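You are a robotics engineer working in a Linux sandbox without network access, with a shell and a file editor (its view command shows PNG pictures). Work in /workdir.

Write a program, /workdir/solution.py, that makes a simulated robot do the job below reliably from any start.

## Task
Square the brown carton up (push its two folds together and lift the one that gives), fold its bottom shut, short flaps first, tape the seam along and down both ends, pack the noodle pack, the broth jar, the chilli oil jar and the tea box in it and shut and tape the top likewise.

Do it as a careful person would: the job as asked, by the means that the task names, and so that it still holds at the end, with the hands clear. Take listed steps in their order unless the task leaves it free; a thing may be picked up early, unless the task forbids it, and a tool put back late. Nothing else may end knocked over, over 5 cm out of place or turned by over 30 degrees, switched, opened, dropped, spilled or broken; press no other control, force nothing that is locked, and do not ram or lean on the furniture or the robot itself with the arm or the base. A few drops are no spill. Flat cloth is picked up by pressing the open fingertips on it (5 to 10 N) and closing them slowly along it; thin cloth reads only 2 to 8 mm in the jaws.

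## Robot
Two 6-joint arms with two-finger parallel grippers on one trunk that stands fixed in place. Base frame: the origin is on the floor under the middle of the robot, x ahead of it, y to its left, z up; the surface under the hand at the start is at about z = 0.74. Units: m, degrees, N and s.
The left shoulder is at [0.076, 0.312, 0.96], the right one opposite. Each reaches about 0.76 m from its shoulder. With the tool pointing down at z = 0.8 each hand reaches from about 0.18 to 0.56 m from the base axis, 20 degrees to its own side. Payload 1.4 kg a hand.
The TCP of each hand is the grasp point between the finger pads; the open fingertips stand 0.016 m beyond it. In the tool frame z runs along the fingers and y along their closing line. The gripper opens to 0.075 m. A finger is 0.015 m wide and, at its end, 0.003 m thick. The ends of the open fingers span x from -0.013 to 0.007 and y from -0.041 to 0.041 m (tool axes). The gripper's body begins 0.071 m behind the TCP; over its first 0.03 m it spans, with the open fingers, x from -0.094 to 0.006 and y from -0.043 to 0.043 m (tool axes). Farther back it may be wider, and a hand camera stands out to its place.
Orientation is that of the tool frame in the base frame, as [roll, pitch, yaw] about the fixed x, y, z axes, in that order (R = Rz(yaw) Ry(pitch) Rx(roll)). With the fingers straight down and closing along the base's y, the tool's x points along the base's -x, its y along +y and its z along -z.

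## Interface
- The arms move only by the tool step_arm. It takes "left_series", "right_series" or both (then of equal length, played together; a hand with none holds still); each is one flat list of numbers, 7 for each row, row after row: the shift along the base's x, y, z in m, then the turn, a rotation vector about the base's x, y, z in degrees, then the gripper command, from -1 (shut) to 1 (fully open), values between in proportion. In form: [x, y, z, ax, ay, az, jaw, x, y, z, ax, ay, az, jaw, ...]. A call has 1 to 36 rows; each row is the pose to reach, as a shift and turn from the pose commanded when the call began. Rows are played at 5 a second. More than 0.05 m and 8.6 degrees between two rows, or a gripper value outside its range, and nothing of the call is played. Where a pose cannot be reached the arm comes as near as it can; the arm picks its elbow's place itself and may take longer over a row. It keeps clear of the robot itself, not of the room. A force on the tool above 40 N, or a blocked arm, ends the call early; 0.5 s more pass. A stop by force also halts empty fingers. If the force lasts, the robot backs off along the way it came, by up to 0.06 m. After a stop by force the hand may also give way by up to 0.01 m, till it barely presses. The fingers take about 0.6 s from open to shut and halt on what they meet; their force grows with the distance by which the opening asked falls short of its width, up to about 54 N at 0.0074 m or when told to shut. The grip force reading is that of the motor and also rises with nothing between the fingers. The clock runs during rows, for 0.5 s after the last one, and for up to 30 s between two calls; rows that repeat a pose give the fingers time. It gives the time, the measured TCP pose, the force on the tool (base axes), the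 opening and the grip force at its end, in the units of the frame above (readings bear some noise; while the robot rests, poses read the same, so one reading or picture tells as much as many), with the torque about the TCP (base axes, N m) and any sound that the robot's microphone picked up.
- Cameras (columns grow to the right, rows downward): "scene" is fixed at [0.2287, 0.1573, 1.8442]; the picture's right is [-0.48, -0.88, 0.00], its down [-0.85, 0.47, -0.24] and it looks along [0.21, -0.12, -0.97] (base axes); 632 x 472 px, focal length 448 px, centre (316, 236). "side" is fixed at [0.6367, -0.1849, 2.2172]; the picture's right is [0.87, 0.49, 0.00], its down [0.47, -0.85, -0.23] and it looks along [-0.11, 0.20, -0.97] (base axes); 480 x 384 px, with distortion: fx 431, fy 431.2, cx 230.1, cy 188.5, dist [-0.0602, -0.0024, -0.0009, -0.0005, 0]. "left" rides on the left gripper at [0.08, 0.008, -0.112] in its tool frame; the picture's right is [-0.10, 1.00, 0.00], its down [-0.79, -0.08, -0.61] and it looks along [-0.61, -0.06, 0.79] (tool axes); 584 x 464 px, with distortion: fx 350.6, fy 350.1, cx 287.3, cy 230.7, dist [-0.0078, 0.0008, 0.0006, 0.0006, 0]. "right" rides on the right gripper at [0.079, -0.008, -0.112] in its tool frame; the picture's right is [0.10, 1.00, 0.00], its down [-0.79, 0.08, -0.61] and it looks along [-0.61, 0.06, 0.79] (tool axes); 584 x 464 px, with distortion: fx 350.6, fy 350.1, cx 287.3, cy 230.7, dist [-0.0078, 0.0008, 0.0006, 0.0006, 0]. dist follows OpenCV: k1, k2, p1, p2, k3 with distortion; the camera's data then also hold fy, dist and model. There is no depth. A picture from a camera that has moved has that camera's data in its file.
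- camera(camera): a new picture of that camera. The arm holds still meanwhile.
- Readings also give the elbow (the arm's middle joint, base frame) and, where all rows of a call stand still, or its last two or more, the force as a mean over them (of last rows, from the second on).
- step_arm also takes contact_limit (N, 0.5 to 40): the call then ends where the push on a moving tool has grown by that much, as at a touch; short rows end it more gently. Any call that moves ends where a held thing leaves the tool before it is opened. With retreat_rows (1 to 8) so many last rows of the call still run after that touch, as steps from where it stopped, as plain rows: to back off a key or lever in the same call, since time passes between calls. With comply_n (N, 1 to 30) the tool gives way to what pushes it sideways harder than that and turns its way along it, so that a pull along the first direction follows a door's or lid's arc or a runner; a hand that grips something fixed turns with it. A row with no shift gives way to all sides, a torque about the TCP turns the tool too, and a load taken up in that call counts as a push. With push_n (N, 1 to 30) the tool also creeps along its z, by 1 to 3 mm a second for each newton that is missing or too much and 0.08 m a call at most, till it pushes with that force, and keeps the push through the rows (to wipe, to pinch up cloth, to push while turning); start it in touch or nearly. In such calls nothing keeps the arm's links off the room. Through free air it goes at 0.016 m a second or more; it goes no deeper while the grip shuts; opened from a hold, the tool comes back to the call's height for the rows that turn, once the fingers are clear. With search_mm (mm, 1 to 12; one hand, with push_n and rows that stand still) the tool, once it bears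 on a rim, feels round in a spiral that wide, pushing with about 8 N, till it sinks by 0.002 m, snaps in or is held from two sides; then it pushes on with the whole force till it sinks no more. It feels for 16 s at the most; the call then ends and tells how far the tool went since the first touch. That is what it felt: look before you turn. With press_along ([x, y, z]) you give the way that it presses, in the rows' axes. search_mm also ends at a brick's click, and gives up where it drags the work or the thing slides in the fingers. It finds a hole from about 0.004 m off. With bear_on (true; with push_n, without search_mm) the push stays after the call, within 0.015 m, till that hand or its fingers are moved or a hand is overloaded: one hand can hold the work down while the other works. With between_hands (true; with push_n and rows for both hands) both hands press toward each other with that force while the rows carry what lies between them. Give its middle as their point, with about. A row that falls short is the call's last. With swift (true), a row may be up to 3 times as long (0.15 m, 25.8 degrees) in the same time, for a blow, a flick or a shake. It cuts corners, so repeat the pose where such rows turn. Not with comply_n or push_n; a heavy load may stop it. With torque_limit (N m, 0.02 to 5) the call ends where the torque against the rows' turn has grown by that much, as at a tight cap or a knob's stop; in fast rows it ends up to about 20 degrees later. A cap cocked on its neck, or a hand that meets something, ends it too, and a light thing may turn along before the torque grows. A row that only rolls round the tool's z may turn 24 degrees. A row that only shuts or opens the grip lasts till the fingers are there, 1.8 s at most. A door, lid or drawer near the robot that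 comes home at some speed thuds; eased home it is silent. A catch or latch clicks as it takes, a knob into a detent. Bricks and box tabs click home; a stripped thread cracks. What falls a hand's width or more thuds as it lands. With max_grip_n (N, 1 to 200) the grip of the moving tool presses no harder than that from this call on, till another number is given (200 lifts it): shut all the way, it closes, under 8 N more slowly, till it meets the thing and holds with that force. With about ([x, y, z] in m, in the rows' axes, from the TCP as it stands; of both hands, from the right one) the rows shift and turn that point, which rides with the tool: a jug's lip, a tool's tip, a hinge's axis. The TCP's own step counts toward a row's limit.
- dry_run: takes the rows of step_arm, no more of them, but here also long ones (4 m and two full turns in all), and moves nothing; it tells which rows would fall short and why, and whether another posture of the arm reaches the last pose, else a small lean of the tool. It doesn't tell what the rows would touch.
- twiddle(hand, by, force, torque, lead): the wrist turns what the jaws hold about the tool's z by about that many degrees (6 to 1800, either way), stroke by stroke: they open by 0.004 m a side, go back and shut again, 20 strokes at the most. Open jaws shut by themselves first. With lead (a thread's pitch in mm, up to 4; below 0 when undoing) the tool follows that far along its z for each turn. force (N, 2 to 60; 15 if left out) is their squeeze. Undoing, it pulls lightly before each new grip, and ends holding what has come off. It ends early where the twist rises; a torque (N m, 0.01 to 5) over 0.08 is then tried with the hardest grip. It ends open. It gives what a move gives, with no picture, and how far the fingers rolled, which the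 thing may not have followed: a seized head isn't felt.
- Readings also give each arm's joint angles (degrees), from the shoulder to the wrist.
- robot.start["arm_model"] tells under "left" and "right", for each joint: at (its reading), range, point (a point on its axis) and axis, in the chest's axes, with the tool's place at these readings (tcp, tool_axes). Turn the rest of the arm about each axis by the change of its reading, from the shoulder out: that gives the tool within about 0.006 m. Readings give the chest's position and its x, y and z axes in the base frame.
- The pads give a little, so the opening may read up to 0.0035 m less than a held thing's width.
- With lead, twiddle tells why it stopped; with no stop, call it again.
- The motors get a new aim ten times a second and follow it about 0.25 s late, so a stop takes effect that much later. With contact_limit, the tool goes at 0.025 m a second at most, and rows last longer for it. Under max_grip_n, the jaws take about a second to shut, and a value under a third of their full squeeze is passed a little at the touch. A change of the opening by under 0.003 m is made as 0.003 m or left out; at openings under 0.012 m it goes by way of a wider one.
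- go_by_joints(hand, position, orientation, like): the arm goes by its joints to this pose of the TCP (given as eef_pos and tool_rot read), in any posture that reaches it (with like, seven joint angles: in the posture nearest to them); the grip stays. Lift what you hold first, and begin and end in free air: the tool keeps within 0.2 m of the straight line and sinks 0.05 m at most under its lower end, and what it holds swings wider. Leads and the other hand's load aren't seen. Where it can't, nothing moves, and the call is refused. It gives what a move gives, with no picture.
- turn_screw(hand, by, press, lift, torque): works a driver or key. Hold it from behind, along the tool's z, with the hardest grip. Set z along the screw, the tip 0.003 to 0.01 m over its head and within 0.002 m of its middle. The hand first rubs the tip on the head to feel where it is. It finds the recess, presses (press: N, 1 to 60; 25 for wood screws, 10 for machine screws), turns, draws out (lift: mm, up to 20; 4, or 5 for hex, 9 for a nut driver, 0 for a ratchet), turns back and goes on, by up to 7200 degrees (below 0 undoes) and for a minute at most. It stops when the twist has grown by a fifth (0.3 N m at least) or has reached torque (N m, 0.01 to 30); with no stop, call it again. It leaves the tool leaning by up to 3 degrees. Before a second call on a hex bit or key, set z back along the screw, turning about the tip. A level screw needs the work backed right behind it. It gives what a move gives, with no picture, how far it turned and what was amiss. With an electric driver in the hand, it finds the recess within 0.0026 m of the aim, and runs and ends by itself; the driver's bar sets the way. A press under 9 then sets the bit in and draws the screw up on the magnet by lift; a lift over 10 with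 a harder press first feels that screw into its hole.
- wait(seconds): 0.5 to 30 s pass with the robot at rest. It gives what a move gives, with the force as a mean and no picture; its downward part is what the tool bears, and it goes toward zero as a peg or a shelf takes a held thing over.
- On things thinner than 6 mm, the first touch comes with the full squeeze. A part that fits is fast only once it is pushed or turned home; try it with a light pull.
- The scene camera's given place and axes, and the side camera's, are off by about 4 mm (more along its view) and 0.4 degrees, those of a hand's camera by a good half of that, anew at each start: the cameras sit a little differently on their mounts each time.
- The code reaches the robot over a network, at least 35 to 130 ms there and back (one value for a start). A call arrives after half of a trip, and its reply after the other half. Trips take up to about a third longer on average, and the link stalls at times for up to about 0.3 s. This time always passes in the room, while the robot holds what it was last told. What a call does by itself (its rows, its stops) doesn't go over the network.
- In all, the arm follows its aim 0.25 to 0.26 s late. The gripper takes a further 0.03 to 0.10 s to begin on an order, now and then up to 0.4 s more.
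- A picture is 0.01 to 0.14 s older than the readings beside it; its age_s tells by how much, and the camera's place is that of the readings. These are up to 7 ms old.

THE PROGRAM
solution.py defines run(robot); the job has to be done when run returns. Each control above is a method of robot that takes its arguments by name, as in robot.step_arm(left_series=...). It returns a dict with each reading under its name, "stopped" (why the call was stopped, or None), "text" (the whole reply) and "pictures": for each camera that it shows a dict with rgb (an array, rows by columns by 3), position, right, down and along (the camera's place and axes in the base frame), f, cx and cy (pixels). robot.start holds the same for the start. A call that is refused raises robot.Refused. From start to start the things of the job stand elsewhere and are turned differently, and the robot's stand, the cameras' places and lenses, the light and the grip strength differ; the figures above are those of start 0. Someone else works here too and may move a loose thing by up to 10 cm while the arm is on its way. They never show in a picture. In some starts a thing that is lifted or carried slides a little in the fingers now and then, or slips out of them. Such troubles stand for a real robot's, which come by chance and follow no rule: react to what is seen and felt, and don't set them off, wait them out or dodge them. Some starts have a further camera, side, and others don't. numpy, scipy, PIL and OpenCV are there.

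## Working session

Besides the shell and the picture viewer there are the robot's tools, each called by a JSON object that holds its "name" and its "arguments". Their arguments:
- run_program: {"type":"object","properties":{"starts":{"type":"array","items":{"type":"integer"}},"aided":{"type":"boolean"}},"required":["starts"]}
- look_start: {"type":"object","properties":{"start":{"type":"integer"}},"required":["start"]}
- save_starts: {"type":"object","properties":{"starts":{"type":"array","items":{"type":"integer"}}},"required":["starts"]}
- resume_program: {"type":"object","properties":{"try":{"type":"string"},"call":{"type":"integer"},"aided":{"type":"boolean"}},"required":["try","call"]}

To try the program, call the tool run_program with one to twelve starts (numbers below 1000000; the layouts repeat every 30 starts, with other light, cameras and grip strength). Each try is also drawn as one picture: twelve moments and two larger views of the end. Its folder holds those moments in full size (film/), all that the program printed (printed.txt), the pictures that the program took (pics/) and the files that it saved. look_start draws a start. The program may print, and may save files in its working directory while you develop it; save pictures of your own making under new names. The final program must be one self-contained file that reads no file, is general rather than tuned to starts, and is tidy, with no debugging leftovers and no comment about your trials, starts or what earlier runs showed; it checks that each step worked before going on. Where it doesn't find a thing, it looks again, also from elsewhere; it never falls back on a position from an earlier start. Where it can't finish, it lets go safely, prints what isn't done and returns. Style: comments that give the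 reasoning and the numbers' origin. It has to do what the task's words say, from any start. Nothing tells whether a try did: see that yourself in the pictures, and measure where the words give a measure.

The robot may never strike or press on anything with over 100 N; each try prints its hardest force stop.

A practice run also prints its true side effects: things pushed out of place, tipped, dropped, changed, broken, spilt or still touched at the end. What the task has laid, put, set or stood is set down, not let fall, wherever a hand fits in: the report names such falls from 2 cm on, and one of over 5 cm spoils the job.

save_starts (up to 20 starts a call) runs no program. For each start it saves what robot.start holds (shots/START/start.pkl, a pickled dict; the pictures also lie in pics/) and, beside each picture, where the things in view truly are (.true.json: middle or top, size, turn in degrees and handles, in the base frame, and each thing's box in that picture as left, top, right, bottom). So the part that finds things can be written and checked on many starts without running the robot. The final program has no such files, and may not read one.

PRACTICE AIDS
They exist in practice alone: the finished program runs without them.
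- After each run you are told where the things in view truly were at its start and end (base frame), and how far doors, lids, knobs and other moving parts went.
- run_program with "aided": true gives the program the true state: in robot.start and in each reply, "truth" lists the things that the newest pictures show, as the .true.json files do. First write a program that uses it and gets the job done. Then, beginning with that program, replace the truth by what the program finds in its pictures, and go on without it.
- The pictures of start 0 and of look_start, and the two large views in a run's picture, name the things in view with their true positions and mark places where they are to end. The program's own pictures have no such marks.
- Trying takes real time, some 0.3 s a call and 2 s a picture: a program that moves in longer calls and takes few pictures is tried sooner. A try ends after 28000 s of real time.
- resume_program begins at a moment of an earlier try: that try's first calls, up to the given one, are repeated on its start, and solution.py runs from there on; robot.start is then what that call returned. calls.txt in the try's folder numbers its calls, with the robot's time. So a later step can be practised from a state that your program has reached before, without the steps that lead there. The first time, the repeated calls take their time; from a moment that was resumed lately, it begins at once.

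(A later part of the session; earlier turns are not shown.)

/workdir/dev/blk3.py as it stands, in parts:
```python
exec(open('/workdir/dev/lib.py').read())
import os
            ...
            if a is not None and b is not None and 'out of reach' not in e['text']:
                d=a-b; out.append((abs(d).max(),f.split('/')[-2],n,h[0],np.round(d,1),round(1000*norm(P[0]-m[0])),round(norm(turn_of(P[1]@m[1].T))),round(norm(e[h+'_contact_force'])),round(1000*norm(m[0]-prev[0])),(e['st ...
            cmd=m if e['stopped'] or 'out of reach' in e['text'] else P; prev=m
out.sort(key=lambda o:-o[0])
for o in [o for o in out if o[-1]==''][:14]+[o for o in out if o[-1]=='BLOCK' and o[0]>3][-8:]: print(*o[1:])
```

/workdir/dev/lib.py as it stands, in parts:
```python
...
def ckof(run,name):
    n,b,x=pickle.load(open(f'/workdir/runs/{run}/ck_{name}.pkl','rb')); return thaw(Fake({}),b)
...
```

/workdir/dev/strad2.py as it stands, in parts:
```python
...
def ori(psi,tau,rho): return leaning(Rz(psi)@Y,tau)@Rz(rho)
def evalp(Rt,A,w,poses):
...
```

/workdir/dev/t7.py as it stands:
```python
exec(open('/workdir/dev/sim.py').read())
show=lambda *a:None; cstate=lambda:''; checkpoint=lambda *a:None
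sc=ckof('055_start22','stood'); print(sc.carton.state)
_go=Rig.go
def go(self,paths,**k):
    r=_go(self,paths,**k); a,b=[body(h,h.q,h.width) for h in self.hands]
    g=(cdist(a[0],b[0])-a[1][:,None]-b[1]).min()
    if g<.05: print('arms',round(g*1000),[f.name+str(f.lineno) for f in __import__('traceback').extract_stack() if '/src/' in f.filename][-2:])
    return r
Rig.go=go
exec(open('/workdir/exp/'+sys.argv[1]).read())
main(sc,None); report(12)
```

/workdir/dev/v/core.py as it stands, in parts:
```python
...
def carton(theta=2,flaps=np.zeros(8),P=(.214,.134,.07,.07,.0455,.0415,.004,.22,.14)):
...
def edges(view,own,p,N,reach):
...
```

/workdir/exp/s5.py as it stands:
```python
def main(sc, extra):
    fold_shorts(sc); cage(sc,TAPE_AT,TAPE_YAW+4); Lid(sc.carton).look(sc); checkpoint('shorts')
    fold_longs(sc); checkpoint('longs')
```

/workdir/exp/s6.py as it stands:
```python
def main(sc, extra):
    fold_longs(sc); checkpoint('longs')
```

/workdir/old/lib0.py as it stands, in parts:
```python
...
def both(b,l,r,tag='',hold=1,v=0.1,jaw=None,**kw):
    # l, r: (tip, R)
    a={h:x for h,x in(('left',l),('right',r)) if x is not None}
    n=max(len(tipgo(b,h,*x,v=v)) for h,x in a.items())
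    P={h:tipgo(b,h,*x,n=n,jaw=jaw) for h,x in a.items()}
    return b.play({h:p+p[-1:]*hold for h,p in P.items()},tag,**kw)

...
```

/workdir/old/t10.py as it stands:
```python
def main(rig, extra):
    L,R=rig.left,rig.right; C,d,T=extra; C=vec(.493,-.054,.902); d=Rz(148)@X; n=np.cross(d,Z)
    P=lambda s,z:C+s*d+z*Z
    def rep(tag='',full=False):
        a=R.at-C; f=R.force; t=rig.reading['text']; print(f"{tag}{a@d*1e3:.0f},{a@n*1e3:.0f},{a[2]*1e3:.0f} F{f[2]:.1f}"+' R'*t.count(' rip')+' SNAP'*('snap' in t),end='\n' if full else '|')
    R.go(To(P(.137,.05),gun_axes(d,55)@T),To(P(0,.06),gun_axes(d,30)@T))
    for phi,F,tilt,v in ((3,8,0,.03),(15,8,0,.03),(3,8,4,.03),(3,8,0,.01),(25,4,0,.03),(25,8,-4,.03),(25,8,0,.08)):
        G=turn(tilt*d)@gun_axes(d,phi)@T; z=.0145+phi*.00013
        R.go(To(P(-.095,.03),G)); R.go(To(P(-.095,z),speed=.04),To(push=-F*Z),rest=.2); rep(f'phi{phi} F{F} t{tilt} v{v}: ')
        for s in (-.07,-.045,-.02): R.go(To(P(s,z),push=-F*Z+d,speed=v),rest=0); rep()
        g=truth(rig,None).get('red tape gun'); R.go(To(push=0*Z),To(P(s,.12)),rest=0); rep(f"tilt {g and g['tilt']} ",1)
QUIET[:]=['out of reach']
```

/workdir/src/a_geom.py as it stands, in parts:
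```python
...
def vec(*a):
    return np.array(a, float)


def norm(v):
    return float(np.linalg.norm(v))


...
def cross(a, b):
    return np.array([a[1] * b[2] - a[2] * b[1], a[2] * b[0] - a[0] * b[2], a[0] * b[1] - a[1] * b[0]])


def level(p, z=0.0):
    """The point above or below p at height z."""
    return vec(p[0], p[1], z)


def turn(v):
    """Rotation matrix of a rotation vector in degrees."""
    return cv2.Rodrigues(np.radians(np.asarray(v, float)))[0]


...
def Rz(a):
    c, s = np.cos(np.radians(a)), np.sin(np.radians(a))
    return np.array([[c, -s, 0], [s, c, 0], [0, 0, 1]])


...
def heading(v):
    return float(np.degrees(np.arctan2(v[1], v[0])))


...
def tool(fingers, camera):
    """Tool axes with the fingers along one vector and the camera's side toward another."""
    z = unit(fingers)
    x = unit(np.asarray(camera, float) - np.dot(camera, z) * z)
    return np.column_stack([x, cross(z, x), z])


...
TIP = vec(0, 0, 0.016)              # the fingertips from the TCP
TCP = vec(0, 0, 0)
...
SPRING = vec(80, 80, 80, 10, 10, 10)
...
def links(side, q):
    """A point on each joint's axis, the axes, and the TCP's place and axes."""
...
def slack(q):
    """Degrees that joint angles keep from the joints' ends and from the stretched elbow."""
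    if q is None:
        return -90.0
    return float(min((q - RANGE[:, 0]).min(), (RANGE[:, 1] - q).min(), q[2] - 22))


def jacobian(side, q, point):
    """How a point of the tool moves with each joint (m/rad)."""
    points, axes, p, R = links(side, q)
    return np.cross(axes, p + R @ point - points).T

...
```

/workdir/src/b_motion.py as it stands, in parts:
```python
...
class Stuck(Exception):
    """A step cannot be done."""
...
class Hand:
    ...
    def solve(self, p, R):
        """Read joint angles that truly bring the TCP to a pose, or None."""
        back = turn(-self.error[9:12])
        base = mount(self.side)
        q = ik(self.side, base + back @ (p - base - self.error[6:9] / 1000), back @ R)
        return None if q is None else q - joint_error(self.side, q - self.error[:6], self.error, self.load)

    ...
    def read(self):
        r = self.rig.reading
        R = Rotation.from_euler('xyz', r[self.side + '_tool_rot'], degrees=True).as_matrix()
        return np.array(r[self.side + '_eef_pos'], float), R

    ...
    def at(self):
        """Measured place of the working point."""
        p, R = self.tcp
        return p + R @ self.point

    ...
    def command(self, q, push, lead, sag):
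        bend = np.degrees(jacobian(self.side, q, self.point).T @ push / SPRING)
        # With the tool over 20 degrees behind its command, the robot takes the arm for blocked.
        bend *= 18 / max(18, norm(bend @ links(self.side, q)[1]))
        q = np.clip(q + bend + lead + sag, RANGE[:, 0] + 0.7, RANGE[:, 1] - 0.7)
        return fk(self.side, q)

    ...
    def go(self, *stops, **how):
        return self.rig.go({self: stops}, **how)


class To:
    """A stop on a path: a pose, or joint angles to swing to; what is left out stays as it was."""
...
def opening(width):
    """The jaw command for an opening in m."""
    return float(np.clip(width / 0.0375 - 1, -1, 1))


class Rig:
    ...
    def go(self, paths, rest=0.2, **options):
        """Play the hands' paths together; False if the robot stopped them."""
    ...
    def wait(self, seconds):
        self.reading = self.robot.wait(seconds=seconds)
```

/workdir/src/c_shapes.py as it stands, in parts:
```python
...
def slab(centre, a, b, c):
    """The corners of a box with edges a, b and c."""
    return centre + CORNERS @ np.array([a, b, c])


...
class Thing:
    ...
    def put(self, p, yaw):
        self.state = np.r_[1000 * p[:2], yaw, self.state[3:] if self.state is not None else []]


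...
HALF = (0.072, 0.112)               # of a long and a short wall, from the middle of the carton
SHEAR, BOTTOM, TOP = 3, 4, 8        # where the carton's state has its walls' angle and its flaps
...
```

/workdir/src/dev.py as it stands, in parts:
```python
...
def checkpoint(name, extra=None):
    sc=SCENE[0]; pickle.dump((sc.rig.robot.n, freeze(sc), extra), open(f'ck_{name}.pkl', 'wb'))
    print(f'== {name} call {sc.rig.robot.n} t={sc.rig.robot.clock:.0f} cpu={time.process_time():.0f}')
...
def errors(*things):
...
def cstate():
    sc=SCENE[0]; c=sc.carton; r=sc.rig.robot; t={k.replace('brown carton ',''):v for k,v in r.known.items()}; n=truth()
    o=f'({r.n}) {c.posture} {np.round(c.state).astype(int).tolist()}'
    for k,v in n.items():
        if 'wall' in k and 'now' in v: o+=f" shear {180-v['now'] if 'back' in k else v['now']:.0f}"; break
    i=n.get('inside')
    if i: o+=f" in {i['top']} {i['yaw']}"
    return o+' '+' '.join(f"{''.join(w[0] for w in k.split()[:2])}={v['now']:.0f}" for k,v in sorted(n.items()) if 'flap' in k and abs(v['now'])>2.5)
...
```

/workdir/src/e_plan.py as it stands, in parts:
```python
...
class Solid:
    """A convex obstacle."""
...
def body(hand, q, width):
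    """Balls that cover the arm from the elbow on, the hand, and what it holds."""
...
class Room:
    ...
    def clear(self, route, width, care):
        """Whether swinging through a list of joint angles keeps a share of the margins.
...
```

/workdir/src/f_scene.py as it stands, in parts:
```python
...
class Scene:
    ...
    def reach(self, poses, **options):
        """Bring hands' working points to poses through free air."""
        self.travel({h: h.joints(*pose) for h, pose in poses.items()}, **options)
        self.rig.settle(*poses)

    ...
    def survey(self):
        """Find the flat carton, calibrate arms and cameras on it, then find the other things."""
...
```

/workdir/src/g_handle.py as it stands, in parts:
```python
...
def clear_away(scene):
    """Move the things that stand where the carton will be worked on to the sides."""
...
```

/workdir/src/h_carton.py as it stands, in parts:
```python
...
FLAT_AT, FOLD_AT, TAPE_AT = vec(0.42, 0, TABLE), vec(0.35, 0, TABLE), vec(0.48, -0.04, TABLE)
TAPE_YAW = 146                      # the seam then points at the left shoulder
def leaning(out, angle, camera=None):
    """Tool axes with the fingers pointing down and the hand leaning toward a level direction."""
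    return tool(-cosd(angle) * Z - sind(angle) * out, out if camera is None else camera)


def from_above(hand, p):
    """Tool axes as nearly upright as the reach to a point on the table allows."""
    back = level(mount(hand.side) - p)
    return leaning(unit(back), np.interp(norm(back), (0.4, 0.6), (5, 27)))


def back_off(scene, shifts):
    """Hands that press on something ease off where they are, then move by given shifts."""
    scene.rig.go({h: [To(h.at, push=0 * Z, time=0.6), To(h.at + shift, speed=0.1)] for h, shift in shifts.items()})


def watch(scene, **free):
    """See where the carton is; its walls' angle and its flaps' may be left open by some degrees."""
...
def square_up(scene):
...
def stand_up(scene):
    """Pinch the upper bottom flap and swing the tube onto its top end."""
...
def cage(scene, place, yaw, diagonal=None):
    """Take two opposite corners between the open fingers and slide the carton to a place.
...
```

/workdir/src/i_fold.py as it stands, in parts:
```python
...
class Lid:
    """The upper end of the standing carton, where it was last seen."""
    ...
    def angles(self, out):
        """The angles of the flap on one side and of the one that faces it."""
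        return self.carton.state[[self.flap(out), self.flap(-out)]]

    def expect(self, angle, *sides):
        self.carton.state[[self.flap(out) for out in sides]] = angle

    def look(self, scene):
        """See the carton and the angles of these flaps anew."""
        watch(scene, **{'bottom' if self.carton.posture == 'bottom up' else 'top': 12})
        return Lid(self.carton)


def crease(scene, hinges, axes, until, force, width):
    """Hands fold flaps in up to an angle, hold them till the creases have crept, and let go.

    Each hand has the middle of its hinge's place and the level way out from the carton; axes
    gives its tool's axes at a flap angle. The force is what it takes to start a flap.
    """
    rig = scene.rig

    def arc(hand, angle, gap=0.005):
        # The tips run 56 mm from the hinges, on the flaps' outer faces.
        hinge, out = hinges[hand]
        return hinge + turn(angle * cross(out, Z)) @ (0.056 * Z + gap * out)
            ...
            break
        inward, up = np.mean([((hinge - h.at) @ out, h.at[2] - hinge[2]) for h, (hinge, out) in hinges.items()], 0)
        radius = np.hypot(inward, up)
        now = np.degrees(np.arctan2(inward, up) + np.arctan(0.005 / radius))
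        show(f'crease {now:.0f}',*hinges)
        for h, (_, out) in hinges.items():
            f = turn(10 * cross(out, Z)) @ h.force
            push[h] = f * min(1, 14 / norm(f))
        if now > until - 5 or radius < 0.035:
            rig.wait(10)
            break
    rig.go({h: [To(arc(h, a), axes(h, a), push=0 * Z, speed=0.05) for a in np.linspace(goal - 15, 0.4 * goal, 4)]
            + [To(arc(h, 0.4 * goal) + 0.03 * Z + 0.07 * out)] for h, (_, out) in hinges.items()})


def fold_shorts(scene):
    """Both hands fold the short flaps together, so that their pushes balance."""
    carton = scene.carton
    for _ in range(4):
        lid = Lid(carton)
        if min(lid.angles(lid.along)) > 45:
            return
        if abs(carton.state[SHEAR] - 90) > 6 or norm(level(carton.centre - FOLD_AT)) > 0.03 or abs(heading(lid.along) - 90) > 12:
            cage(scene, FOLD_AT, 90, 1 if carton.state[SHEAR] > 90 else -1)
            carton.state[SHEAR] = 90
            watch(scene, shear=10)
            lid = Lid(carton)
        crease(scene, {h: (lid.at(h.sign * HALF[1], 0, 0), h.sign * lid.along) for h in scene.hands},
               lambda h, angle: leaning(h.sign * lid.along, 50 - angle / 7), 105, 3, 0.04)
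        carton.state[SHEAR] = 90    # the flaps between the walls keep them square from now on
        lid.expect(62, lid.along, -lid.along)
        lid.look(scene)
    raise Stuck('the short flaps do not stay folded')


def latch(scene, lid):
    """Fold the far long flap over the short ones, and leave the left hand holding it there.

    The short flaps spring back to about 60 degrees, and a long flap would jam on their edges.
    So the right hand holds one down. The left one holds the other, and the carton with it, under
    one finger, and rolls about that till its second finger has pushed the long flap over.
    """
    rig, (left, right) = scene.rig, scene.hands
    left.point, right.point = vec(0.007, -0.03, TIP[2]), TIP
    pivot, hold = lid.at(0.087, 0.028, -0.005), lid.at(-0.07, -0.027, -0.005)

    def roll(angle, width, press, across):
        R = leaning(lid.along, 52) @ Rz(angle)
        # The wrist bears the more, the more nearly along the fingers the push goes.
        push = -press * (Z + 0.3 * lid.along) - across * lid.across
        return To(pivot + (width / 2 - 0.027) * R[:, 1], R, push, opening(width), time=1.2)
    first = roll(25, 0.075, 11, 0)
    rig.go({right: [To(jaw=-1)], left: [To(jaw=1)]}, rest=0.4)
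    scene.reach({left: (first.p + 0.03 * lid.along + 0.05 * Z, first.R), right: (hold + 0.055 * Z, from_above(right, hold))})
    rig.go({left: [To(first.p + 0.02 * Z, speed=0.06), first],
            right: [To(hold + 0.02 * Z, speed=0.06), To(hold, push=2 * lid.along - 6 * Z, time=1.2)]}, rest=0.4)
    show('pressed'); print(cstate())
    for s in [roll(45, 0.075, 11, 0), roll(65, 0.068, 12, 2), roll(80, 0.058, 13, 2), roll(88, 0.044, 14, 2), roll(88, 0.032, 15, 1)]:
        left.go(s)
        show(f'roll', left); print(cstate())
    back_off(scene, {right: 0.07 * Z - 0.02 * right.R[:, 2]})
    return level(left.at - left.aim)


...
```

```bash
cd /workdir; python3 - <<'E'
s=open('dev/blk3.py').read()
s=s.replace("round(1000*norm(m[0]-prev[0])),","'got',round(1000*norm(m[0]-prev[0])),'of',round(1000*norm(r[:3])),round(norm(r[3:6])),'rows',len(k[h+'_series'])//7,'two' if 'left_series' in k and 'right_series' in k else 'one',")
s=s[:s.index('out.sort')]+'''out.sort(key=lambda o:-o[5])
for o in [o for o in out if o[-1]=='' and o[-2]=='one'][:16]+[o for o in out if o[-1]=='' and o[-2]=='two'][:8]+[o for o in out if o[-1]=='BLOCK' and not o[1].startswith('058')]: print(*o[1:])
'''
open('dev/blk3.py','w').write(s)
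E
python3 dev/blk3.py; grep -h blocked runs/039*/printed.txt runs/051*/printed.txt | cut -c1-200
```

```text
037_start0 169 l [-0.4  8.3  4.9  9.3 -0.7 -0.9] 130 23 23 got 71 of 194 24 rows 13 one 
037_start0 183 l [-0.1  8.4  3.   5.  12.5 -3.4] 121 19 20 got 68 of 99 37 rows 27 one 
009_start0 18 r [  7.    2.5   2.6  10.5 -12.    2.4] 119 23 21 got 70 of 46 1 rows 6 one 
033_start0 163 l [ 0.   7.3  3.6 11.  -1.3 -0.4] 108 22 21 got 6 of 25 5 rows 5 one 
037_start0 190 r [ 1.4  4.9  2.7 10.2  2.8 16. ] 98 18 9 got 41 of 49 9 rows 5 one 
017_start0 37 r [  3.9   3.5  -0.3  10.5 -10.7   8.2] 97 20 12 got 30 of 39 1 rows 8 one 
017_start0 32 r [-0.3  5.2  0.9 10.5 -1.   4. ] 95 18 7 got 46 of 139 17 rows 14 one 
017_start0 36 r [ 3.3  2.9  1.  10.4 -8.3  7.1] 94 19 10 got 19 of 38 1 rows 8 one 
058_start22 227 l [ 1.3  2.9  3.4 10.  -4.1 -0.6] 92 17 11 got 10 of 22 10 rows 4 one 
042_start0 242 r [1.  4.2 2.7 9.  3.7 4.6] 91 19 8 got 9 of 106 20 rows 6 one 
033_start0 162 l [ 0.1  6.8  2.7  8.3 -1.2 -0.4] 90 18 20 got 66 of 147 17 rows 11 one 
040_start0 202 r [ 4.7  0.3  1.8  8.  -9.2  6.6] 90 20 21 got 5 of 10 1 rows 3 one 
017_start0 34 r [ 1.2  3.1  1.5 10.9 -3.3  6.9] 89 18 6 got 26 of 46 3 rows 7 one 
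017_start0 35 r [ 2.   3.2  0.8 11.4 -4.3  6.6] 89 18 8 got 23 of 28 1 rows 7 one 
037_start0 187 r [1.  2.4 3.4 9.6 1.1 8.9] 89 18 8 got 41 of 41 7 rows 5 one 
042_start0 248 r [0.7 4.2 2.7 7.9 3.7 4.8] 88 18 8 got 8 of 104 19 rows 6 one 
011_start0 37 l [  6.6   1.1  -3.7 -20.2 -21.6   1.6] 154 33 30 got 2 of 40 9 rows 5 two 
011_start0 36 l [  5.3   1.6  -2.9 -16.1 -16.2   1.7] 118 25 24 got 2 of 40 9 rows 5 two 
011_start0 44 l [  5.7   1.5  -2.8 -13.1 -20.6   7.1] 117 26 25 got 2 of 33 7 rows 5 two 
011_start0 37 r [  6.1  -1.1  -0.5  -7.  -21.6   1.3] 115 25 20 got 2 of 33 7 rows 5 two 
011_start0 44 r [  6.   -0.8  -1.3  -2.9 -22.3   6.1] 113 24 21 got 2 of 31 7 rows 5 two 
058_start22 223 l [ 0.2  5.   3.5 11.3  1.4  0.1] 109 20 18 got 59 of 157 22 rows 12 two 
012_start0 26 r [  8.7   0.8   0.3   6.2 -19.2   4.4] 106 22 32 got 4 of 31 7 rows 13 two 
054_start22 350 r [  5.2  -2.2  -1.5  -5.8 -19.7   5.6] 105 22 21 got 10 of 21 1 rows 8 two 
059_start22 226 l [ 1.8  2.3  3.9 15.9 -6.7 -1.8] 117 24 1 got 1 of 117 22 rows 7 one BLOCK
051_start28 2 l [-0.   1.  -1.4  1.2 -0.2  2.1] 3 2 1 got 1 of 4 3 rows 5 two BLOCK
051_start28 4 l [ 0.2  0.9 -0.9  0.3 -0.1  0.6] 3 1 1 got 2 of 4 1 rows 5 two BLOCK
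051_start28 5 l [-0.3  0.7 -1.1  0.5 -0.   0.2] 3 1 1 got 2 of 3 1 rows 5 two BLOCK
051_start28 3 l [-0.1  0.7 -0.9  0.6 -0.3  1.1] 2 1 1 got 2 of 3 2 rows 5 two BLOCK
wall -140,-0,-44 F2.7,-0.7|-140,-1,-28 F1.5,-1.1|-140,-0,-13 F1.6,-1.3|-140,-1,-2 F1.7,-1.3|-140,1,0 F1.6,-0.7|-136,5,8 F1.5,-0.4|n -133,4,7 F3.7,-2.9 R|n -128,2,5 F7.2,-5.7|n -127,3,6 F8.2,-5.6|  (18
  (1) STOP stopped in row 10 (right hand): the arm was blocked (forearm on something outside); the commanded pose is now the measured one
  (2) STOP stopped in row 5 (right hand): the arm was blocked (forearm on something outside); the commanded pose is now the measured one
  (3) STOP stopped in row 5 (right hand): the arm was blocked (forearm on something outside); the commanded pose is now the measured one
  (4) STOP stopped in row 5 (right hand): the arm was blocked (forearm on something outside); the commanded pose is now the measured one
  (5) STOP stopped in row 5 (right hand): the arm was blocked (forearm on something outside); the commanded pose is now the measured one
```

```bash
cd /workdir
python3 - <<'E'
s=open('/workdir/dev/strad2.py').read()
s=s[:s.index('poses=[')]+'''poses=[(vec(.48,-.04,.897),146),(vec(.48,-.04,.829),146)]
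for tau,A in ((45,vec(.03,.087,-.008)),(45,vec(.015,.087,-.008)),(45,vec(.04,.087,-.008))):
    print(tau,A)
    for rho,w in ((25,.075),(45,.075),(60,.075),(75,.072),(85,.065),(85,.055)):
        print(' ',rho,w,evalp(ori(0,tau,rho),A,w,poses))
'''
open('/workdir/dev/strad3.py','w').write(s)
E
OMP_NUM_THREADS=1 python3 dev/strad3.py | cut -c1-100
```

```text
45 [ 0.03   0.087 -0.008]
  25 0.075 B th  -4 r 70 s  57 | A th>= 49 near  46 wall   9 table  81 slack  62  54 [ 20  49  55  5
  45 0.075 B th  16 r 69 s  46 | A th>= 59 near  12 wall   8 table  81 slack  62  55 [  21   42   66
  60 0.075 B th  31 r 70 s  40 | A th>= 68 near   9 wall   5 table  81 slack  61  54 [  21   38   74
  75 0.072 B th  46 r 60 s  32 | A th>= 75 near  36 wall   4 table  81 slack  49  49 [  21   34   82
  85 0.065 B th  58 r 67 s  38 | A th>= 75 near  49 wall   5 table  81 slack  40  40 [  21   33   86
  85 0.055 B th  64 r 64 s  45 | A th>= 75 near  33 wall   3 table  81 slack  41  41 [  20   33   87
45 [ 0.015  0.087 -0.008]
  25 0.075 B th   8 r 70 s  57 | A th>= 63 near  31 wall   9 table  81 slack  62  54 [ 21  44  63  5
  45 0.075 B th  27 r 70 s  45 | A th>= 70 near  -3 wall   8 table  81 slack  63  55 [  22   39   73
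  60 0.075 B th  42 r 56 s  32 | A th>= 78 near  -6 wall   5 table  81 slack  62  55 [  22   35   80
  75 0.072 B th  54 r 69 s  33 | A th>= 79 near  21 wall   4 table  81 slack  51  51 [  22   31   87
  85 0.065 B th  60 r 69 s  39 | A th>= 79 near  34 wall   5 table  81 slack  42  42 [  21   29   91
  85 0.055 B th  67 r 70 s  45 | A th>= 79 near  18 wall   3 table  81 slack  42  42 [  21   29   92
45 [ 0.04   0.087 -0.008]
  25 0.075 B th -14 r 68 s  56 | A th>= 41 near  56 wall   9 table  81 slack  62  54 [ 20  52  49  6
  45 0.075 B th   8 r 69 s  46 | A th>= 51 near  22 wall   8 table  81 slack  62  55 [  21   45   62
  60 0.075 B th  24 r 69 s  41 | A th>= 63 near  19 wall   5 table  81 slack  61  54 [  21   41   70
  75 0.072 B th  40 r 67 s  39 | A th>= 69 near  46 wall   4 table  81 slack  48  48 [  21   37   78
  85 0.065 B th  53 r 59 s  38 | A th>= 71 near  59 wall   5 table  81 slack  39  39 [  20   35   83
  85 0.055 B th  59 r 56 s  45 | A th>= 71 near  43 wall   3 table  81 slack  39  39 [  20   35   84
```

```bash
cd /workdir; python3 - <<'E'
s=open('src/b_motion.py').read()
s=s.replace('''        bend = np.degrees(jacobian(self.side, q, self.point).T @ push / SPRING)
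        # With the tool over 20 degrees behind its command, the robot takes the arm for blocked.
        bend *= 18 / max(18, norm(bend @ links(self.side, q)[1]))
''','''        J = jacobian(self.side, q, self.point)
        bend = J.T @ push / SPRING
        # With the tool 0.1 m behind its command at a light push, the robot takes the arm for blocked.
        most = max(0.088, 0.006 * norm(push))
        bend = np.degrees(bend) * most / max(most, norm(J @ bend))
''')
open('src/b_motion.py','w').write(s)
s=open('src/i_fold.py').read()
i=s.index('def latch')
s=s[:i]+'''def fold_near(scene, lid):
    """Fold the near long flap over the short ones, and leave the right hand pressing it shut.

    The short flaps spring back to about 60 degrees, and a long flap would jam on their edges.
    So the right hand holds one down. The left one holds the other, and the carton with it, under
    one finger, and rolls about that till its second finger has pushed the long flap over both.
    """
    rig, (left, right) = scene.rig, scene.hands
    left.point, right.point = vec(0.007, 0.0405, TIP[2]), TIP
    pivot, hold = lid.at(0.09, -0.03, -0.01), lid.at(-0.07, 0.025, -0.005)

    def roll(angle, width, across):
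        R = leaning(lid.along, 45) @ Rz(-angle)
        # The wrist bears the more, the more nearly along the fingers the push goes.
        return To(pivot + (0.0375 - width / 2) * R[:, 1], R, across * lid.across - 14 * Z - 5 * lid.along, opening(width), time=1.2)
    first = roll(18, 0.075, 0)
    rig.go({right: [To(jaw=-1)], left: [To(jaw=1)]}, rest=0.4)
    scene.reach({left: (first.p + 0.025 * lid.along + 0.055 * Z, first.R), right: (hold + 0.055 * Z, from_above(right, hold))})
    rig.go({left: [To(first.p + 0.025 * Z, speed=0.06), first],
            right: [To(hold + 0.02 * Z, speed=0.06), To(hold, push=3 * lid.along - 6 * Z, time=1.2)]}, rest=0.4)
    show('pressed'); print(cstate())
    for s in [roll(42, 0.075, 2), roll(62, 0.075, 3.5), roll(82, 0.066, 3)]:
        left.go(s)
        show(f'roll', left); print(cstate())
    clamp = lid.at(-0.025, -0.038, 0.004) + (left.at - left.aim) @ lid.across * lid.across
    right.go(To(right.at, push=0 * Z, time=0.6), To(hold + 0.065 * Z), To(clamp + 0.06 * Z, leaning(-lid.across, 22)),
             To(clamp + 0.025 * Z, speed=0.05), To(push=-7 * Z))
    show('over'); print(cstate())
    left.go(To(left.at, push=0 * Z, jaw=1, time=0.8), To(left.at - 0.06 * left.R[:, 2], speed=0.06))
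    right.go(To(clamp, push=-20 * Z, time=1.2))
    show('clamp'); print(cstate())


def fold_longs(scene):
    left, right = scene.hands
    lid = Lid(scene.carton)
    fold_near(scene, lid)
    lid.expect(90, lid.along, -lid.along, -lid.across)
    checkpoint('latched')
    crease(scene, {left: (lid.at(0.045, HALF[0], 0.004), lid.across)},
           lambda h, angle: tool(-Z - np.tan(np.radians(35 - angle / 4)) * lid.across - 0.8 * lid.along, lid.along), 90, 5, 0, False)
    print(cstate())
    seam = lid.at(0.04, 0, 0.006)
    left.go(To(push=-6 * Z), To(seam, leaning(lid.along, 38), jaw=opening(0.034), time=1.5), To(push=-14 * Z))
    back_off(scene, {right: 0.06 * Z - 0.04 * lid.across})
    lid.expect(90, lid.across)
    show('hold'); print(cstate())


'''
old=s[s.index("        if now > until - 5 or"):s.index('def fold_shorts')]
s=s.replace(old,'''        if now > until - 5 or radius < 0.035:
            break
    if let_go:
        rig.wait(10)
        rig.go({h: [To(arc(h, a), axes(h, a), push=0 * Z, speed=0.05) for a in np.linspace(goal - 15, 0.4 * goal, 4)]
                + [To(arc(h, 0.4 * goal) + 0.03 * Z + 0.07 * out)] for h, (_, out) in hinges.items()})


''').replace('force, width):','force, width, let_go=True):')
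open('src/i_fold.py','w').write(s)
E
OMP_NUM_THREADS=1 python3 dev/t7.py s5.py | grep -v '^$'; ./mk s6.py 058 shorts
```

```text
[362.196  21.831 -90.539  72.83   -0.803  -0.151   1.518   1.106   0.      0.      0.      0.   ]
arms 43 ['fold_shorts83', 'crease54']
arms 41 ['fold_shorts83', 'crease54']
arms 42 ['reach75', 'travel61']
arms 18 ['fold_longs127', 'fold_near109']
arms 19 ['fold_near113', 'go171']
arms 25 ['fold_near113', 'go171']
arms 45 ['fold_near113', 'go171']
arms 45 ['fold_longs130', 'crease54']
arms 31 ['fold_longs130', 'crease54']
arms 23 ['fold_longs130', 'crease54']
arms 12 ['fold_longs130', 'crease54']
arms 3 ['fold_longs130', 'crease54']
arms 5 ['fold_longs130', 'crease54']
arms 3 ['fold_longs134', 'go171']
arms 15 ['fold_longs135', 'back_off21']
t 101 {('travel', 61, 'l'): 8, ('travel', 61, 'r'): 2, ('cage', 184, 'l'): 10, ('cage', 184, 'r'): 12, ('back_off', 21, 'r'): 9, ('fold_near', 109, 'r'): 11, ('fold_near', 116, 'r'): 2}
resume 058_start22 217
```

```bash
cd /workdir; cat > dev/t9.py <<'E'
exec(open('/workdir/dev/lib.py').read())
sc=ckof('058_start22','shorts'); L,R=sc.hands; sc.carton.put(TAPE_AT,-34); lid=Lid(sc.carton); d,n=lid.along,lid.across
def B(h,p,Rt,w,point=TIP):
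    q=h.solve(p-Rt@point,Rt); return (body(h,q,w) if q is not None else None),slack(q)
def gap(a,b): return 1000*(cdist(a[0],b[0])-a[1][:,None]-b[1]).min()
def flap(b,side,angs):
    o=9
    for a in angs:
        e=turn(a*cross(side*n,Z)); s=Solid(slab(lid.at(0,side*.072,.004)+e@(.035*Z),.214*d,e@(.07*Z),e@(.004*n))); o=min(o,s.gap(*b))
    return 1000*o
piv=lid.at(.09,-.03,-.01)
Ls=[B(L,piv,leaning(d,45)@Rz(-a),.075,vec(.007,.0405,.016))[0] for a in (18,50,82)]
print('hold')
for cam in (200,225,250,275,295):
  for lean,t in ((200,18),(230,22)):
    b,s=B(R,lid.at(-.07,.025,-.005),leaning(Rz(lean)@X,t,Rz(cam)@X),0)
    if b: print(cam,lean,t,f'slack {s:.0f} gap {min(gap(b,l) for l in Ls):.0f} near {flap(b,-1,(0,20,40,55)):.0f} far {flap(b,1,(0,)):.0f}')
print('clamp')
def Lf(s,a,k,m): e=turn(a*cross(n,Z)); return B(L,lid.at(s,.072,.004)+e@(.056*Z+.005*n),tool(-Z-np.tan(np.radians(35-a*m))*n-k*d,d),0)
for sR,t,cam,lean in ((-.025,22,236,236),(-.045,22,236,236),(-.045,32,236,236),(-.045,32,260,250),(-.045,32,215,250),(-.045,32,190,250)):
    b,s=B(R,lid.at(sR,-.038,.004),leaning(Rz(lean)@X,t,Rz(cam)@X),0)
    print(sR,t,cam,lean,f'slack {s:.0f} straddle {gap(b,Ls[2]):.0f} far {flap(b,1,(0,20,40,60)):.0f} L', [[round(gap(b,Lf(sL,a,k,m)[0])) for a in (45,90)] for sL,k,m in ((.045,.8,.25),(.06,1,.11))],'hold',round(gap(b,B(L,lid.at(.05,0,.006),leaning(d,40),.034)[0])))
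E
OMP_NUM_THREADS=1 python3 dev/t9.py
```

```text
hold
250 230 22 slack 12 gap 27 near 5 far 3
275 200 18 slack 16 gap -14 near 2 far 1
275 230 22 slack 27 gap 14 near -1 far 3
295 200 18 slack 27 gap -20 near -0 far -1
295 230 22 slack 29 gap 11 near 0 far 5
clamp
-0.025 22 236 236 slack 34 straddle 32 far 26 L [[28, 5], [46, 27]] hold 8
-0.045 22 236 236 slack 32 straddle 51 far 26 L [[41, 18], [62, 45]] hold 26
-0.045 32 236 236 slack 48 straddle 57 far 30 L [[56, 20], [74, 53]] hold 29
-0.045 32 260 250 slack 41 straddle 36 far 31 L [[65, 27], [78, 57]] hold 8
-0.045 32 215 250 slack 37 straddle 64 far 30 L [[90, 73], [115, 101]] hold 54
-0.045 32 190 250 slack 37 straddle 70 far 34 L [[112, 80], [121, 106]] hold 54
```

```bash
cd /workdir; python3 - <<'E'
s=open('dev/t9.py').read()
s=s[:s.index("print('hold')")]+'''
for psi in (0,-10,10):
  Ls=[B(L,piv,leaning(Rz(psi)@d,46)@Rz(-a),.075,vec(.007,.0405,.016))[0] for a in (18,50,82)]
  print('psi',psi,'L-far',[round(flap(l,1,(0,))) for l in Ls])
  for cam,lean,t in ((236,236,26),(250,245,28),(265,255,28),(275,260,32),(250,265,32)):
    b,s=B(R,lid.at(-.075,.022,-.005),leaning(Rz(lean)@X,t,Rz(cam)@X),0)
    if b: print(' ',cam,lean,t,f'slack {s:.0f} gap {min(gap(b,l) for l in Ls):.0f} near {flap(b,-1,(0,20,40,55)):.0f} far {flap(b,1,(0,)):.0f}')
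'''
open('dev/t10.py','w').write(s)
E
OMP_NUM_THREADS=1 python3 dev/t10.py
```

```text
psi 0 L-far [39, 5, 12]
  236 236 26 slack 15 gap 54 near 8 far 9
  250 245 28 slack 18 gap 58 near -1 far 10
  265 255 28 slack 12 gap 57 near -1 far 12
  275 260 32 slack 21 gap 51 near -2 far 15
psi -10 L-far [40, 0, 2]
  236 236 26 slack 15 gap 52 near 8 far 9
  250 245 28 slack 18 gap 55 near -1 far 10
  265 255 28 slack 12 gap 51 near -1 far 12
  275 260 32 slack 21 gap 43 near -2 far 15
psi 10 L-far [39, 20, 12]
  236 236 26 slack 15 gap 59 near 8 far 9
  250 245 28 slack 18 gap 64 near -1 far 10
  265 255 28 slack 12 gap 66 near -1 far 12
  275 260 32 slack 21 gap 54 near -2 far 15
```

```bash
cd /workdir; python3 - <<'E'
s=open('src/i_fold.py').read()
s=s.replace("lid.at(-0.07, 0.025, -0.005)","lid.at(-0.073, 0.022, -0.005)").replace("from_above(right, hold)","leaning(-lid.across, 27)").replace("(hold + 0.055 * Z,","(hold + 0.05 * Z,")
s=s.replace("leaning(lid.along, 45) @ Rz(-angle)","leaning(Rz(6) @ lid.along, 46) @ Rz(-angle)")
s=s.replace("lid.at(-0.025, -0.038, 0.004)","lid.at(-0.042, -0.038, 0.004)").replace("To(hold + 0.065 * Z), To(clamp + 0.06 * Z, leaning(-lid.across, 22))","To(hold + 0.055 * Z),\n             To(clamp + 0.06 * Z, leaning(Rz(14) @ -lid.across, 29, Rz(-20) @ -lid.across))")
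s=s.replace("lid.at(0.045, HALF[0], 0.004)","lid.at(0.05, HALF[0], 0.004)").replace("35 - angle / 4","35 - angle / 6").replace("lid.at(0.04, 0, 0.006)","lid.at(0.045, 0, 0.006)")
open('src/i_fold.py','w').write(s)
E
OMP_NUM_THREADS=1 python3 dev/t7.py s5.py | grep -v '^$'; ./mk s6.py 058 shorts
```

```text
[362.196  21.831 -90.539  72.83   -0.803  -0.151   1.518   1.106   0.      0.      0.      0.   ]
arms 43 ['fold_shorts83', 'crease54']
arms 41 ['fold_shorts83', 'crease54']
arms 43 ['fold_near113', 'go171']
arms 40 ['fold_longs135', 'go171']
t 99 {('travel', 61, 'l'): 8, ('travel', 61, 'r'): 2, ('cage', 184, 'l'): 10, ('cage', 184, 'r'): 12, ('back_off', 21, 'r'): 9, ('fold_near', 109, 'r'): 10, ('fold_near', 116, 'r'): 2}
resume 058_start22 217
```

{"name": "resume_program", "arguments": {"try": "runs/058_start22", "call": 217, "aided": true}}

```text
start 22: the program ran to its end; ended at 467 s after 15 calls; force stops 1, the hardest at 59 N; side effects: kit carton front bottom is still touched; picture: runs/060_start22/film.png
truly, at the start (base frame, m): noodle pack middle [0.42, 0.301, 0.761], turned -169.0 degrees; brown carton inside top [0.432, 0.059, 0.813], turned 147.0 degrees; broth jar middle [0.491, -0.178, 0.773], turned -169.0 degrees; chilli oil jar middle [0.578, -0.185, 0.769], turned 158.0 degrees; tea box middle [0.46, 0.21, 0.77], turned 11.0 degrees; brown carton back bottom flap middle [0.338, 0.17, 0.751], turned to 0.0 degrees (shut 90.0, open 0.0); brown carton back wall middle [0.293, 0.102, 0.751], turned to 178.0 degrees (shut 90.0, open 0.0); brown carton front bottom flap middle [0.455, 0.094, 0.742], turned to 0.0 degrees (shut 90.0, open 0.0); brown carton back top flap middle [0.249, 0.034, 0.751], turned to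 0.0 degrees (shut 90.0, open 0.0); brown carton left bottom flap middle [0.486, 0.068, 0.748], turned to 0.0 degrees (shut 90.0, open 0.0); brown carton left wall middle [0.444, 0.004, 0.748], turned to 2.0 degrees (shut 90.0, open 0.0); brown carton front top flap middle [0.366, -0.043, 0.742], turned to 0.0 degrees (shut 90.0, open 0.0); brown carton left top flap middle [0.401, -0.061, 0.748], turned to 0.0 degrees (shut 90.0, open 0.0); red tape gun middle [0.502, -0.317, 0.769], turned -10.0 degrees; carton leaflet middle [0.772, 0.116, 0.873], turned -101.0 degrees
truly, at the end (base frame, m): brown carton middle [0.44, -0.173, 0.853], turned -24.0 degrees; noodle pack middle [0.293, 0.45, 0.761], turned -91.0 degrees; brown carton inside top [0.466, -0.116, 0.906], turned -24.0 degrees; broth jar middle [0.297, -0.392, 0.773], turned -119.0 degrees; chilli oil jar middle [0.609, -0.352, 0.769], turned 139.0 degrees; tea box middle [0.375, 0.459, 0.77], turned 90.0 degrees; brown carton front bottom flap middle [0.436, -0.181, 0.933], turned to 10.5 degrees (shut 90.0, open 0.0); brown carton right bottom flap middle [0.539, -0.151, 0.922], turned to 66.4 degrees (shut 90.0, open 0.0); brown carton left bottom flap middle [0.397, -0.087, 0.913], turned to 82.0 degrees (shut 90.0, open 0.0); brown carton back bottom flap middle [0.495, -0.06, 0.961], turned to -1.0 degrees (shut 90.0, open 0.0); brown carton right wall middle [0.573, -0.155, 0.867], turned to 88.4 degrees (shut 90.0, open 0.0); brown carton back wall middle [0.501, -0.046, 0.881], turned to 91.6 degrees (shut 90.0, open 0.0); brown carton front top flap middle [0.448, -0.155, 0.774], turned to 6.1 degrees (shut 90.0, open 0.0); brown carton left wall middle [0.369, -0.063, 0.867], turned to 88.4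 degrees (shut 90.0, open 0.0); brown carton right top flap middle [0.579, -0.142, 0.791], turned to -0.1 degrees (shut 90.0, open 0.0); brown carton back top flap middle [0.508, -0.032, 0.801], turned to 0.7 degrees (shut 90.0, open 0.0)
truly, parts that move: brown carton back bottom flap turns from 90 (shut) to 0 (open) degrees: 0 at the start, -1.8 to 0 on the way, -1 at the end; brown carton back wall turns from 90 (shut) to 0 (open) degrees: 178 at the start, 90.9 to 178 on the way, 91.6 at the end; brown carton front bottom flap turns from 90 (shut) to 0 (open) degrees: 0 at the start, -1 to 28.7 on the way, 10.5 at the end; brown carton back top flap turns from 90 (shut) to 0 (open) degrees: 0 at the start, 0 to 4.3 on the way, 0.7 at the end; brown carton left bottom flap turns from 90 (shut) to 0 (open) degrees: 0 at the start, 0 to 129.5 on the way, 82 at the end; brown carton left wall turns from 90 (shut) to 0 (open) degrees: 2 at the start, 2 to 89.1 on the way, 88.4 at the end; brown carton front top flap turns from 90 (shut) to 0 (open) degrees: 0 at the start, -0.4 to 15.8 on the way, 6.1 at the end; brown carton left top flap turns from 90 (shut) to 0 (open) degrees: 0 at the start, 0 to 0.5 on the way, 0.5 at the end
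(224) pressed |l [ 0.398 -0.011  0.878] e[-1 -7 -9] F[ 0.6  0.  -8.7] |r [ 0.539 -0.062  0.875] e[-19   3 -17] F[ 5.9  4.8 -5.6]
(224) bottom up [488, -37, -39, 90, 0, 67, 2, 75, 0, 0, 0, 0] shear 88 in [0.483, -0.033, 0.896] -38.0 lb=130 rb=116
(225) roll |l [ 0.407 -0.01   0.881] e[ 8 -6 -6] F[ 0.9  2.6 -7.1]
(225) bottom up [488, -37, -39, 90, 0, 67, 2, 75, 0, 0, 0, 0] shear 89 in [0.489, -0.032, 0.896] -37.0 fb=10 lb=124 rb=114
(226) roll |l [ 0.411 -0.007  0.882] e[12 -3 -5] F[ 2.7  5.  -7.4]
(226) bottom up [488, -37, -39, 90, 0, 67, 2, 75, 0, 0, 0, 0] shear 87 in [0.492, -0.022, 0.896] -34.0 bt=4 fb=22 lb=121 rb=113
(227) roll |l [ 0.395 -0.019  0.886] e[ -1 -17   3] F[  5.9   4.9 -10. ] w0.0718
(227) bottom up [488, -37, -39, 90, 0, 67, 2, 75, 0, 0, 0, 0] shear 88 in [0.493, -0.014, 0.896] -36.0 bt=3 fb=25 lb=111 rb=111
  (228) STOP stopped in row 9 (left hand): the held thing left the tool; the commanded pose is now the measured one
(228) over |l [ 0.411 -0.023  0.905] e[ 15 -21  21] F[  6.    1.7 -12.6] |r [ 0.537 -0.07   0.966] e[0 0 0] F[0. 0. 0.]
(228) bottom up [488, -37, -39, 90, 0, 67, 2, 75, 0, 0, 0, 0] shear 87 in [0.504, -0.039, 0.917] -45.0 fb=29 lb=114 rb=79
(230) clamp |l [ 0.407 -0.062  1.018] e[ 32 -62  71] F[-17.6  25.9   1.2] |r [ 0.48  -0.139  0.896] e[ -8 -35  -5] F[  5.6   6.6 -25.4]
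(230) bottom up [488, -37, -39, 90, 0, 67, 2, 75, 0, 0, 0, 0] shear 88 in [0.468, -0.11, 0.9] -23.0 fb=12 ft=16 lb=86 rb=66
== latched call 230 t=463 cpu=1
  (231) STOP stopped in row 1 (right hand): the force on the tool passed its limit at 59 N (the readings are from after the stop); the commanded pose is now the me
(232)   File "solution.py", line 1877, in crease
    scene.reach({h: (arc(h, 0, 0.035), axes(h, 0)) for h in hinges}, jaw=opening(width))
    ~~~~~~~~~~~^^^^^^^^^^^^^^^^^^^^^^^^^^^^^^^^^^^^^^^^^^^^^^^^^^^^^^^^^^^^^^^^^^^^^^^^^
  File "solution.py", line 1215, in reach
    self.travel({h: h.joints(*pose) for h, pose in poses.items()}, **options)
    ~~~~~~~~~~~^^^^^^^^^^^^^^^^^^^^^^^^^^^^^^^^^^^^^^^^^^^^^^^^^^^^^^^^^^^^^^
  File "solution.py", line 1211, in travel
    raise Stuck('something is in the way of an arm')
<run_path>.Stuck: something is in the way of an arm

slack 218r:-90 227r:-2
```

```bash
cd /workdir
python3 - <<'E'
s=open('src/i_fold.py').read()
s=s[:s.index('def crease')]+'''def crease(scene, hinges, axes, until, force):
    """Hands fold flaps in up to an angle; gives the angle reached and the hands' way back out.

    Each hand has its place on its flap's hinge and the level way out from the carton; axes gives
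    its tool's axes at a flap angle. The force is what it takes to start a flap.
    """
    rig = scene.rig

    def arc(hand, angle, gap=0.005):
        # The tips run 56 mm from the hinges, on the flaps' outer faces.
        hinge, out = hinges[hand]
        return hinge + turn(angle * cross(out, Z)) @ (0.056 * Z + gap * out)

    def square_on(hand, angle):
        return turn(angle * cross(hinges[hand][1], Z)) @ -hinges[hand][1]
    for hand in hinges:
        hand.point = TIP
    scene.reach({h: (arc(h, 0, 0.035), axes(h, 0)) for h in hinges})
    rig.go({h: [To(arc(h, 0, 0.01), speed=0.06)] for h in hinges})
    now, push = 0, {h: force * square_on(h, 10) for h in hinges}
    for _ in range(int(until / 14) + 4):
        # Each step starts from the force that the last one took, so the soft arms do not lag.
        goal = min(now + 14, until)
        if not rig.go({h: [To(arc(h, goal), axes(h, goal), push=push[h], speed=0.04)] for h in hinges}):
            break
        inward, up = np.mean([((hinge - h.at) @ out, h.at[2] - hinge[2]) for h, (hinge, out) in hinges.items()], 0)
        radius = np.hypot(inward, up)
        now = np.degrees(np.arctan2(inward, up) + np.arctan(0.005 / radius))
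        TRACE.append(f'{now:.0f}:'+'/'.join(f'{norm(h.force):.0f}' for h in hinges))
        for h, (_, out) in hinges.items():
            f = turn(10 * cross(out, Z)) @ h.force
            push[h] = f * min(1, 12 / norm(f))
        if now > until - 6 or radius < 0.035:
            # A little more force takes both to their ends, however the carton has slid between them.
            rig.go({h: [To(arc(h, until), axes(h, until), push=h.force + 3 * square_on(h, until), time=0.8)] for h in hinges})
            break
    print(*TRACE); TRACE.clear()
    back = np.linspace(now - 12, 0.4 * now, 4)
    return now, {h: [To(arc(h, a), axes(h, a), push=0 * Z, speed=0.05) for a in back]
                 + [To(arc(h, back[-1]) + 0.03 * Z + 0.07 * out)] for h, (_, out) in hinges.items()}


def fold_shorts(scene):
    """Both hands fold the short flaps together, so that their pushes balance.

    A flap stays at 0.6 of the angle at which it was held for 10 s. At the bottom they go to their
    creases' end, to stay shut; at the top the goods are in the way.
    """
    carton = scene.carton
    until = 152 if carton.posture == 'bottom up' else 100
    for _ in range(3):
        for _ in range(3):
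            askew = carton.state[SHEAR] - 90
            if abs(askew) < 9 and norm(level(carton.centre - FOLD_AT)) < 0.03 and abs(heading(seam(carton)[0]) - 90) < 12:
                break
            cage(scene, FOLD_AT, 90, 1 if askew > 0 else -1)
            carton.state[SHEAR] = 90
            watch(scene, shear=10)
        lid = Lid(carton)
        scene.rig.go({h: [To(jaw=opening(0.04))] for h in scene.hands}, rest=0)
        angle, way_out = crease(scene, {h: (lid.at(h.sign * HALF[1], 0, 0), h.sign * lid.along) for h in scene.hands},
                                lambda h, a: leaning(h.sign * lid.along, np.interp(a, (0, 100, 150), (50, 36, 19))), until, 3)
        scene.rig.wait(10)
        print(cstate())
        scene.rig.go(way_out)
        carton.state[SHEAR] = 90    # the flaps between the walls keep them square from now on
        lid.expect(0.6 * angle, lid.along, -lid.along)
        if min(lid.look(scene).angles(lid.along)) > 40 and angle > until - 12:
            return
    raise Stuck('the short flaps do not stay folded')


def fold_both(scene, lid):
    """Both hands fold the long flaps over short ones that stay down; False if they jam."""
    left, right = scene.hands

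    def axes(hand, angle):
        if hand is right:
            return leaning(-lid.across, 55 - angle / 4.5)
        return tool(-Z - np.tan(np.radians(35 - angle / 9)) * lid.across - 0.8 * lid.along, lid.along)
    scene.rig.go({left: [To(jaw=-1)], right: [To(jaw=opening(0.04))]}, rest=0)
    angle, way_out = crease(scene, {h: (lid.at(0.01, h.sign * HALF[0], 0.004), h.sign * lid.across) for h in scene.hands}, axes, 90, 6)
    if angle < 75:
        scene.rig.go(way_out)
    return angle >= 75


def hold_shut(scene, lid):
    """The left hand, which is on the far flap, spreads over both; the right one lets go."""
    left, right = scene.hands
    left.go(To(push=-5 * Z), To(lid.at(0.04, 0, 0.005), leaning(lid.along, 38), jaw=opening(0.034), time=1.5), To(push=-14 * Z))
    back_off(scene, {right: 0.06 * Z - 0.04 * lid.across})
    lid.expect(90, lid.along, -lid.along, lid.across, -lid.across)


TRACE=[]
'''
open('src/i_fold.py','w').write(s)
open('exp/s5.py','w').write('''def main(sc, extra):
    if not sc.known:
        sc.survey(); clear_away(sc); checkpoint('clear'); print(errors())
    if sc.carton.state[SHEAR]<20: square_up(sc); checkpoint('square')
    if sc.carton.posture=='lying': stand_up(sc); checkpoint('stood')
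    fold_shorts(sc); cage(sc,TAPE_AT,TAPE_YAW+4); lid=Lid(sc.carton).look(sc); checkpoint('shorts')
    if fold_both(sc,lid):
        print(cstate()); hold_shut(sc,lid); show('hold'); print(cstate()); checkpoint('hold')
''')
E
OMP_NUM_THREADS=1 python3 dev/t7.py s5.py | grep -v '^$'; ./mk s5.py
```

```text
[362.196  21.831 -90.539  72.83   -0.803  -0.151   1.518   1.106   0.      0.      0.      0.   ]
arms 44 ['fold_shorts94', 'crease57']
arms 32 ['fold_shorts94', 'crease57']
arms 25 ['fold_shorts94', 'crease57']
arms 25 ['fold_shorts94', 'crease57']
arms 31 ['fold_shorts94', 'crease57']
arms 31 ['fold_shorts94', 'crease68']
14:3/3 28:3/3 42:3/3 56:3/3 70:3/3 84:3/3 98:3/3 112:3/3 126:3/3 140:3/3 152:3/3
arms 40 ['fold_both115', 'crease57']
arms 23 ['fold_both115', 'crease57']
arms 10 ['fold_both115', 'crease57']
arms 7 ['fold_both115', 'crease57']
arms 7 ['fold_both115', 'crease68']
14:6/6 28:6/6 42:6/6 56:6/6 70:6/6 84:6/6 90:6/6
arms 3 ['hold_shut124', 'go171']
arms -14 ['hold_shut125', 'back_off21']
t 78 {('travel', 61, 'l'): 8, ('travel', 61, 'r'): 8, ('cage', 184, 'l'): 10, ('cage', 184, 'r'): 12, ('back_off', 21, 'r'): 9, ('fold_shorts', 93, 'r'): 9}
```

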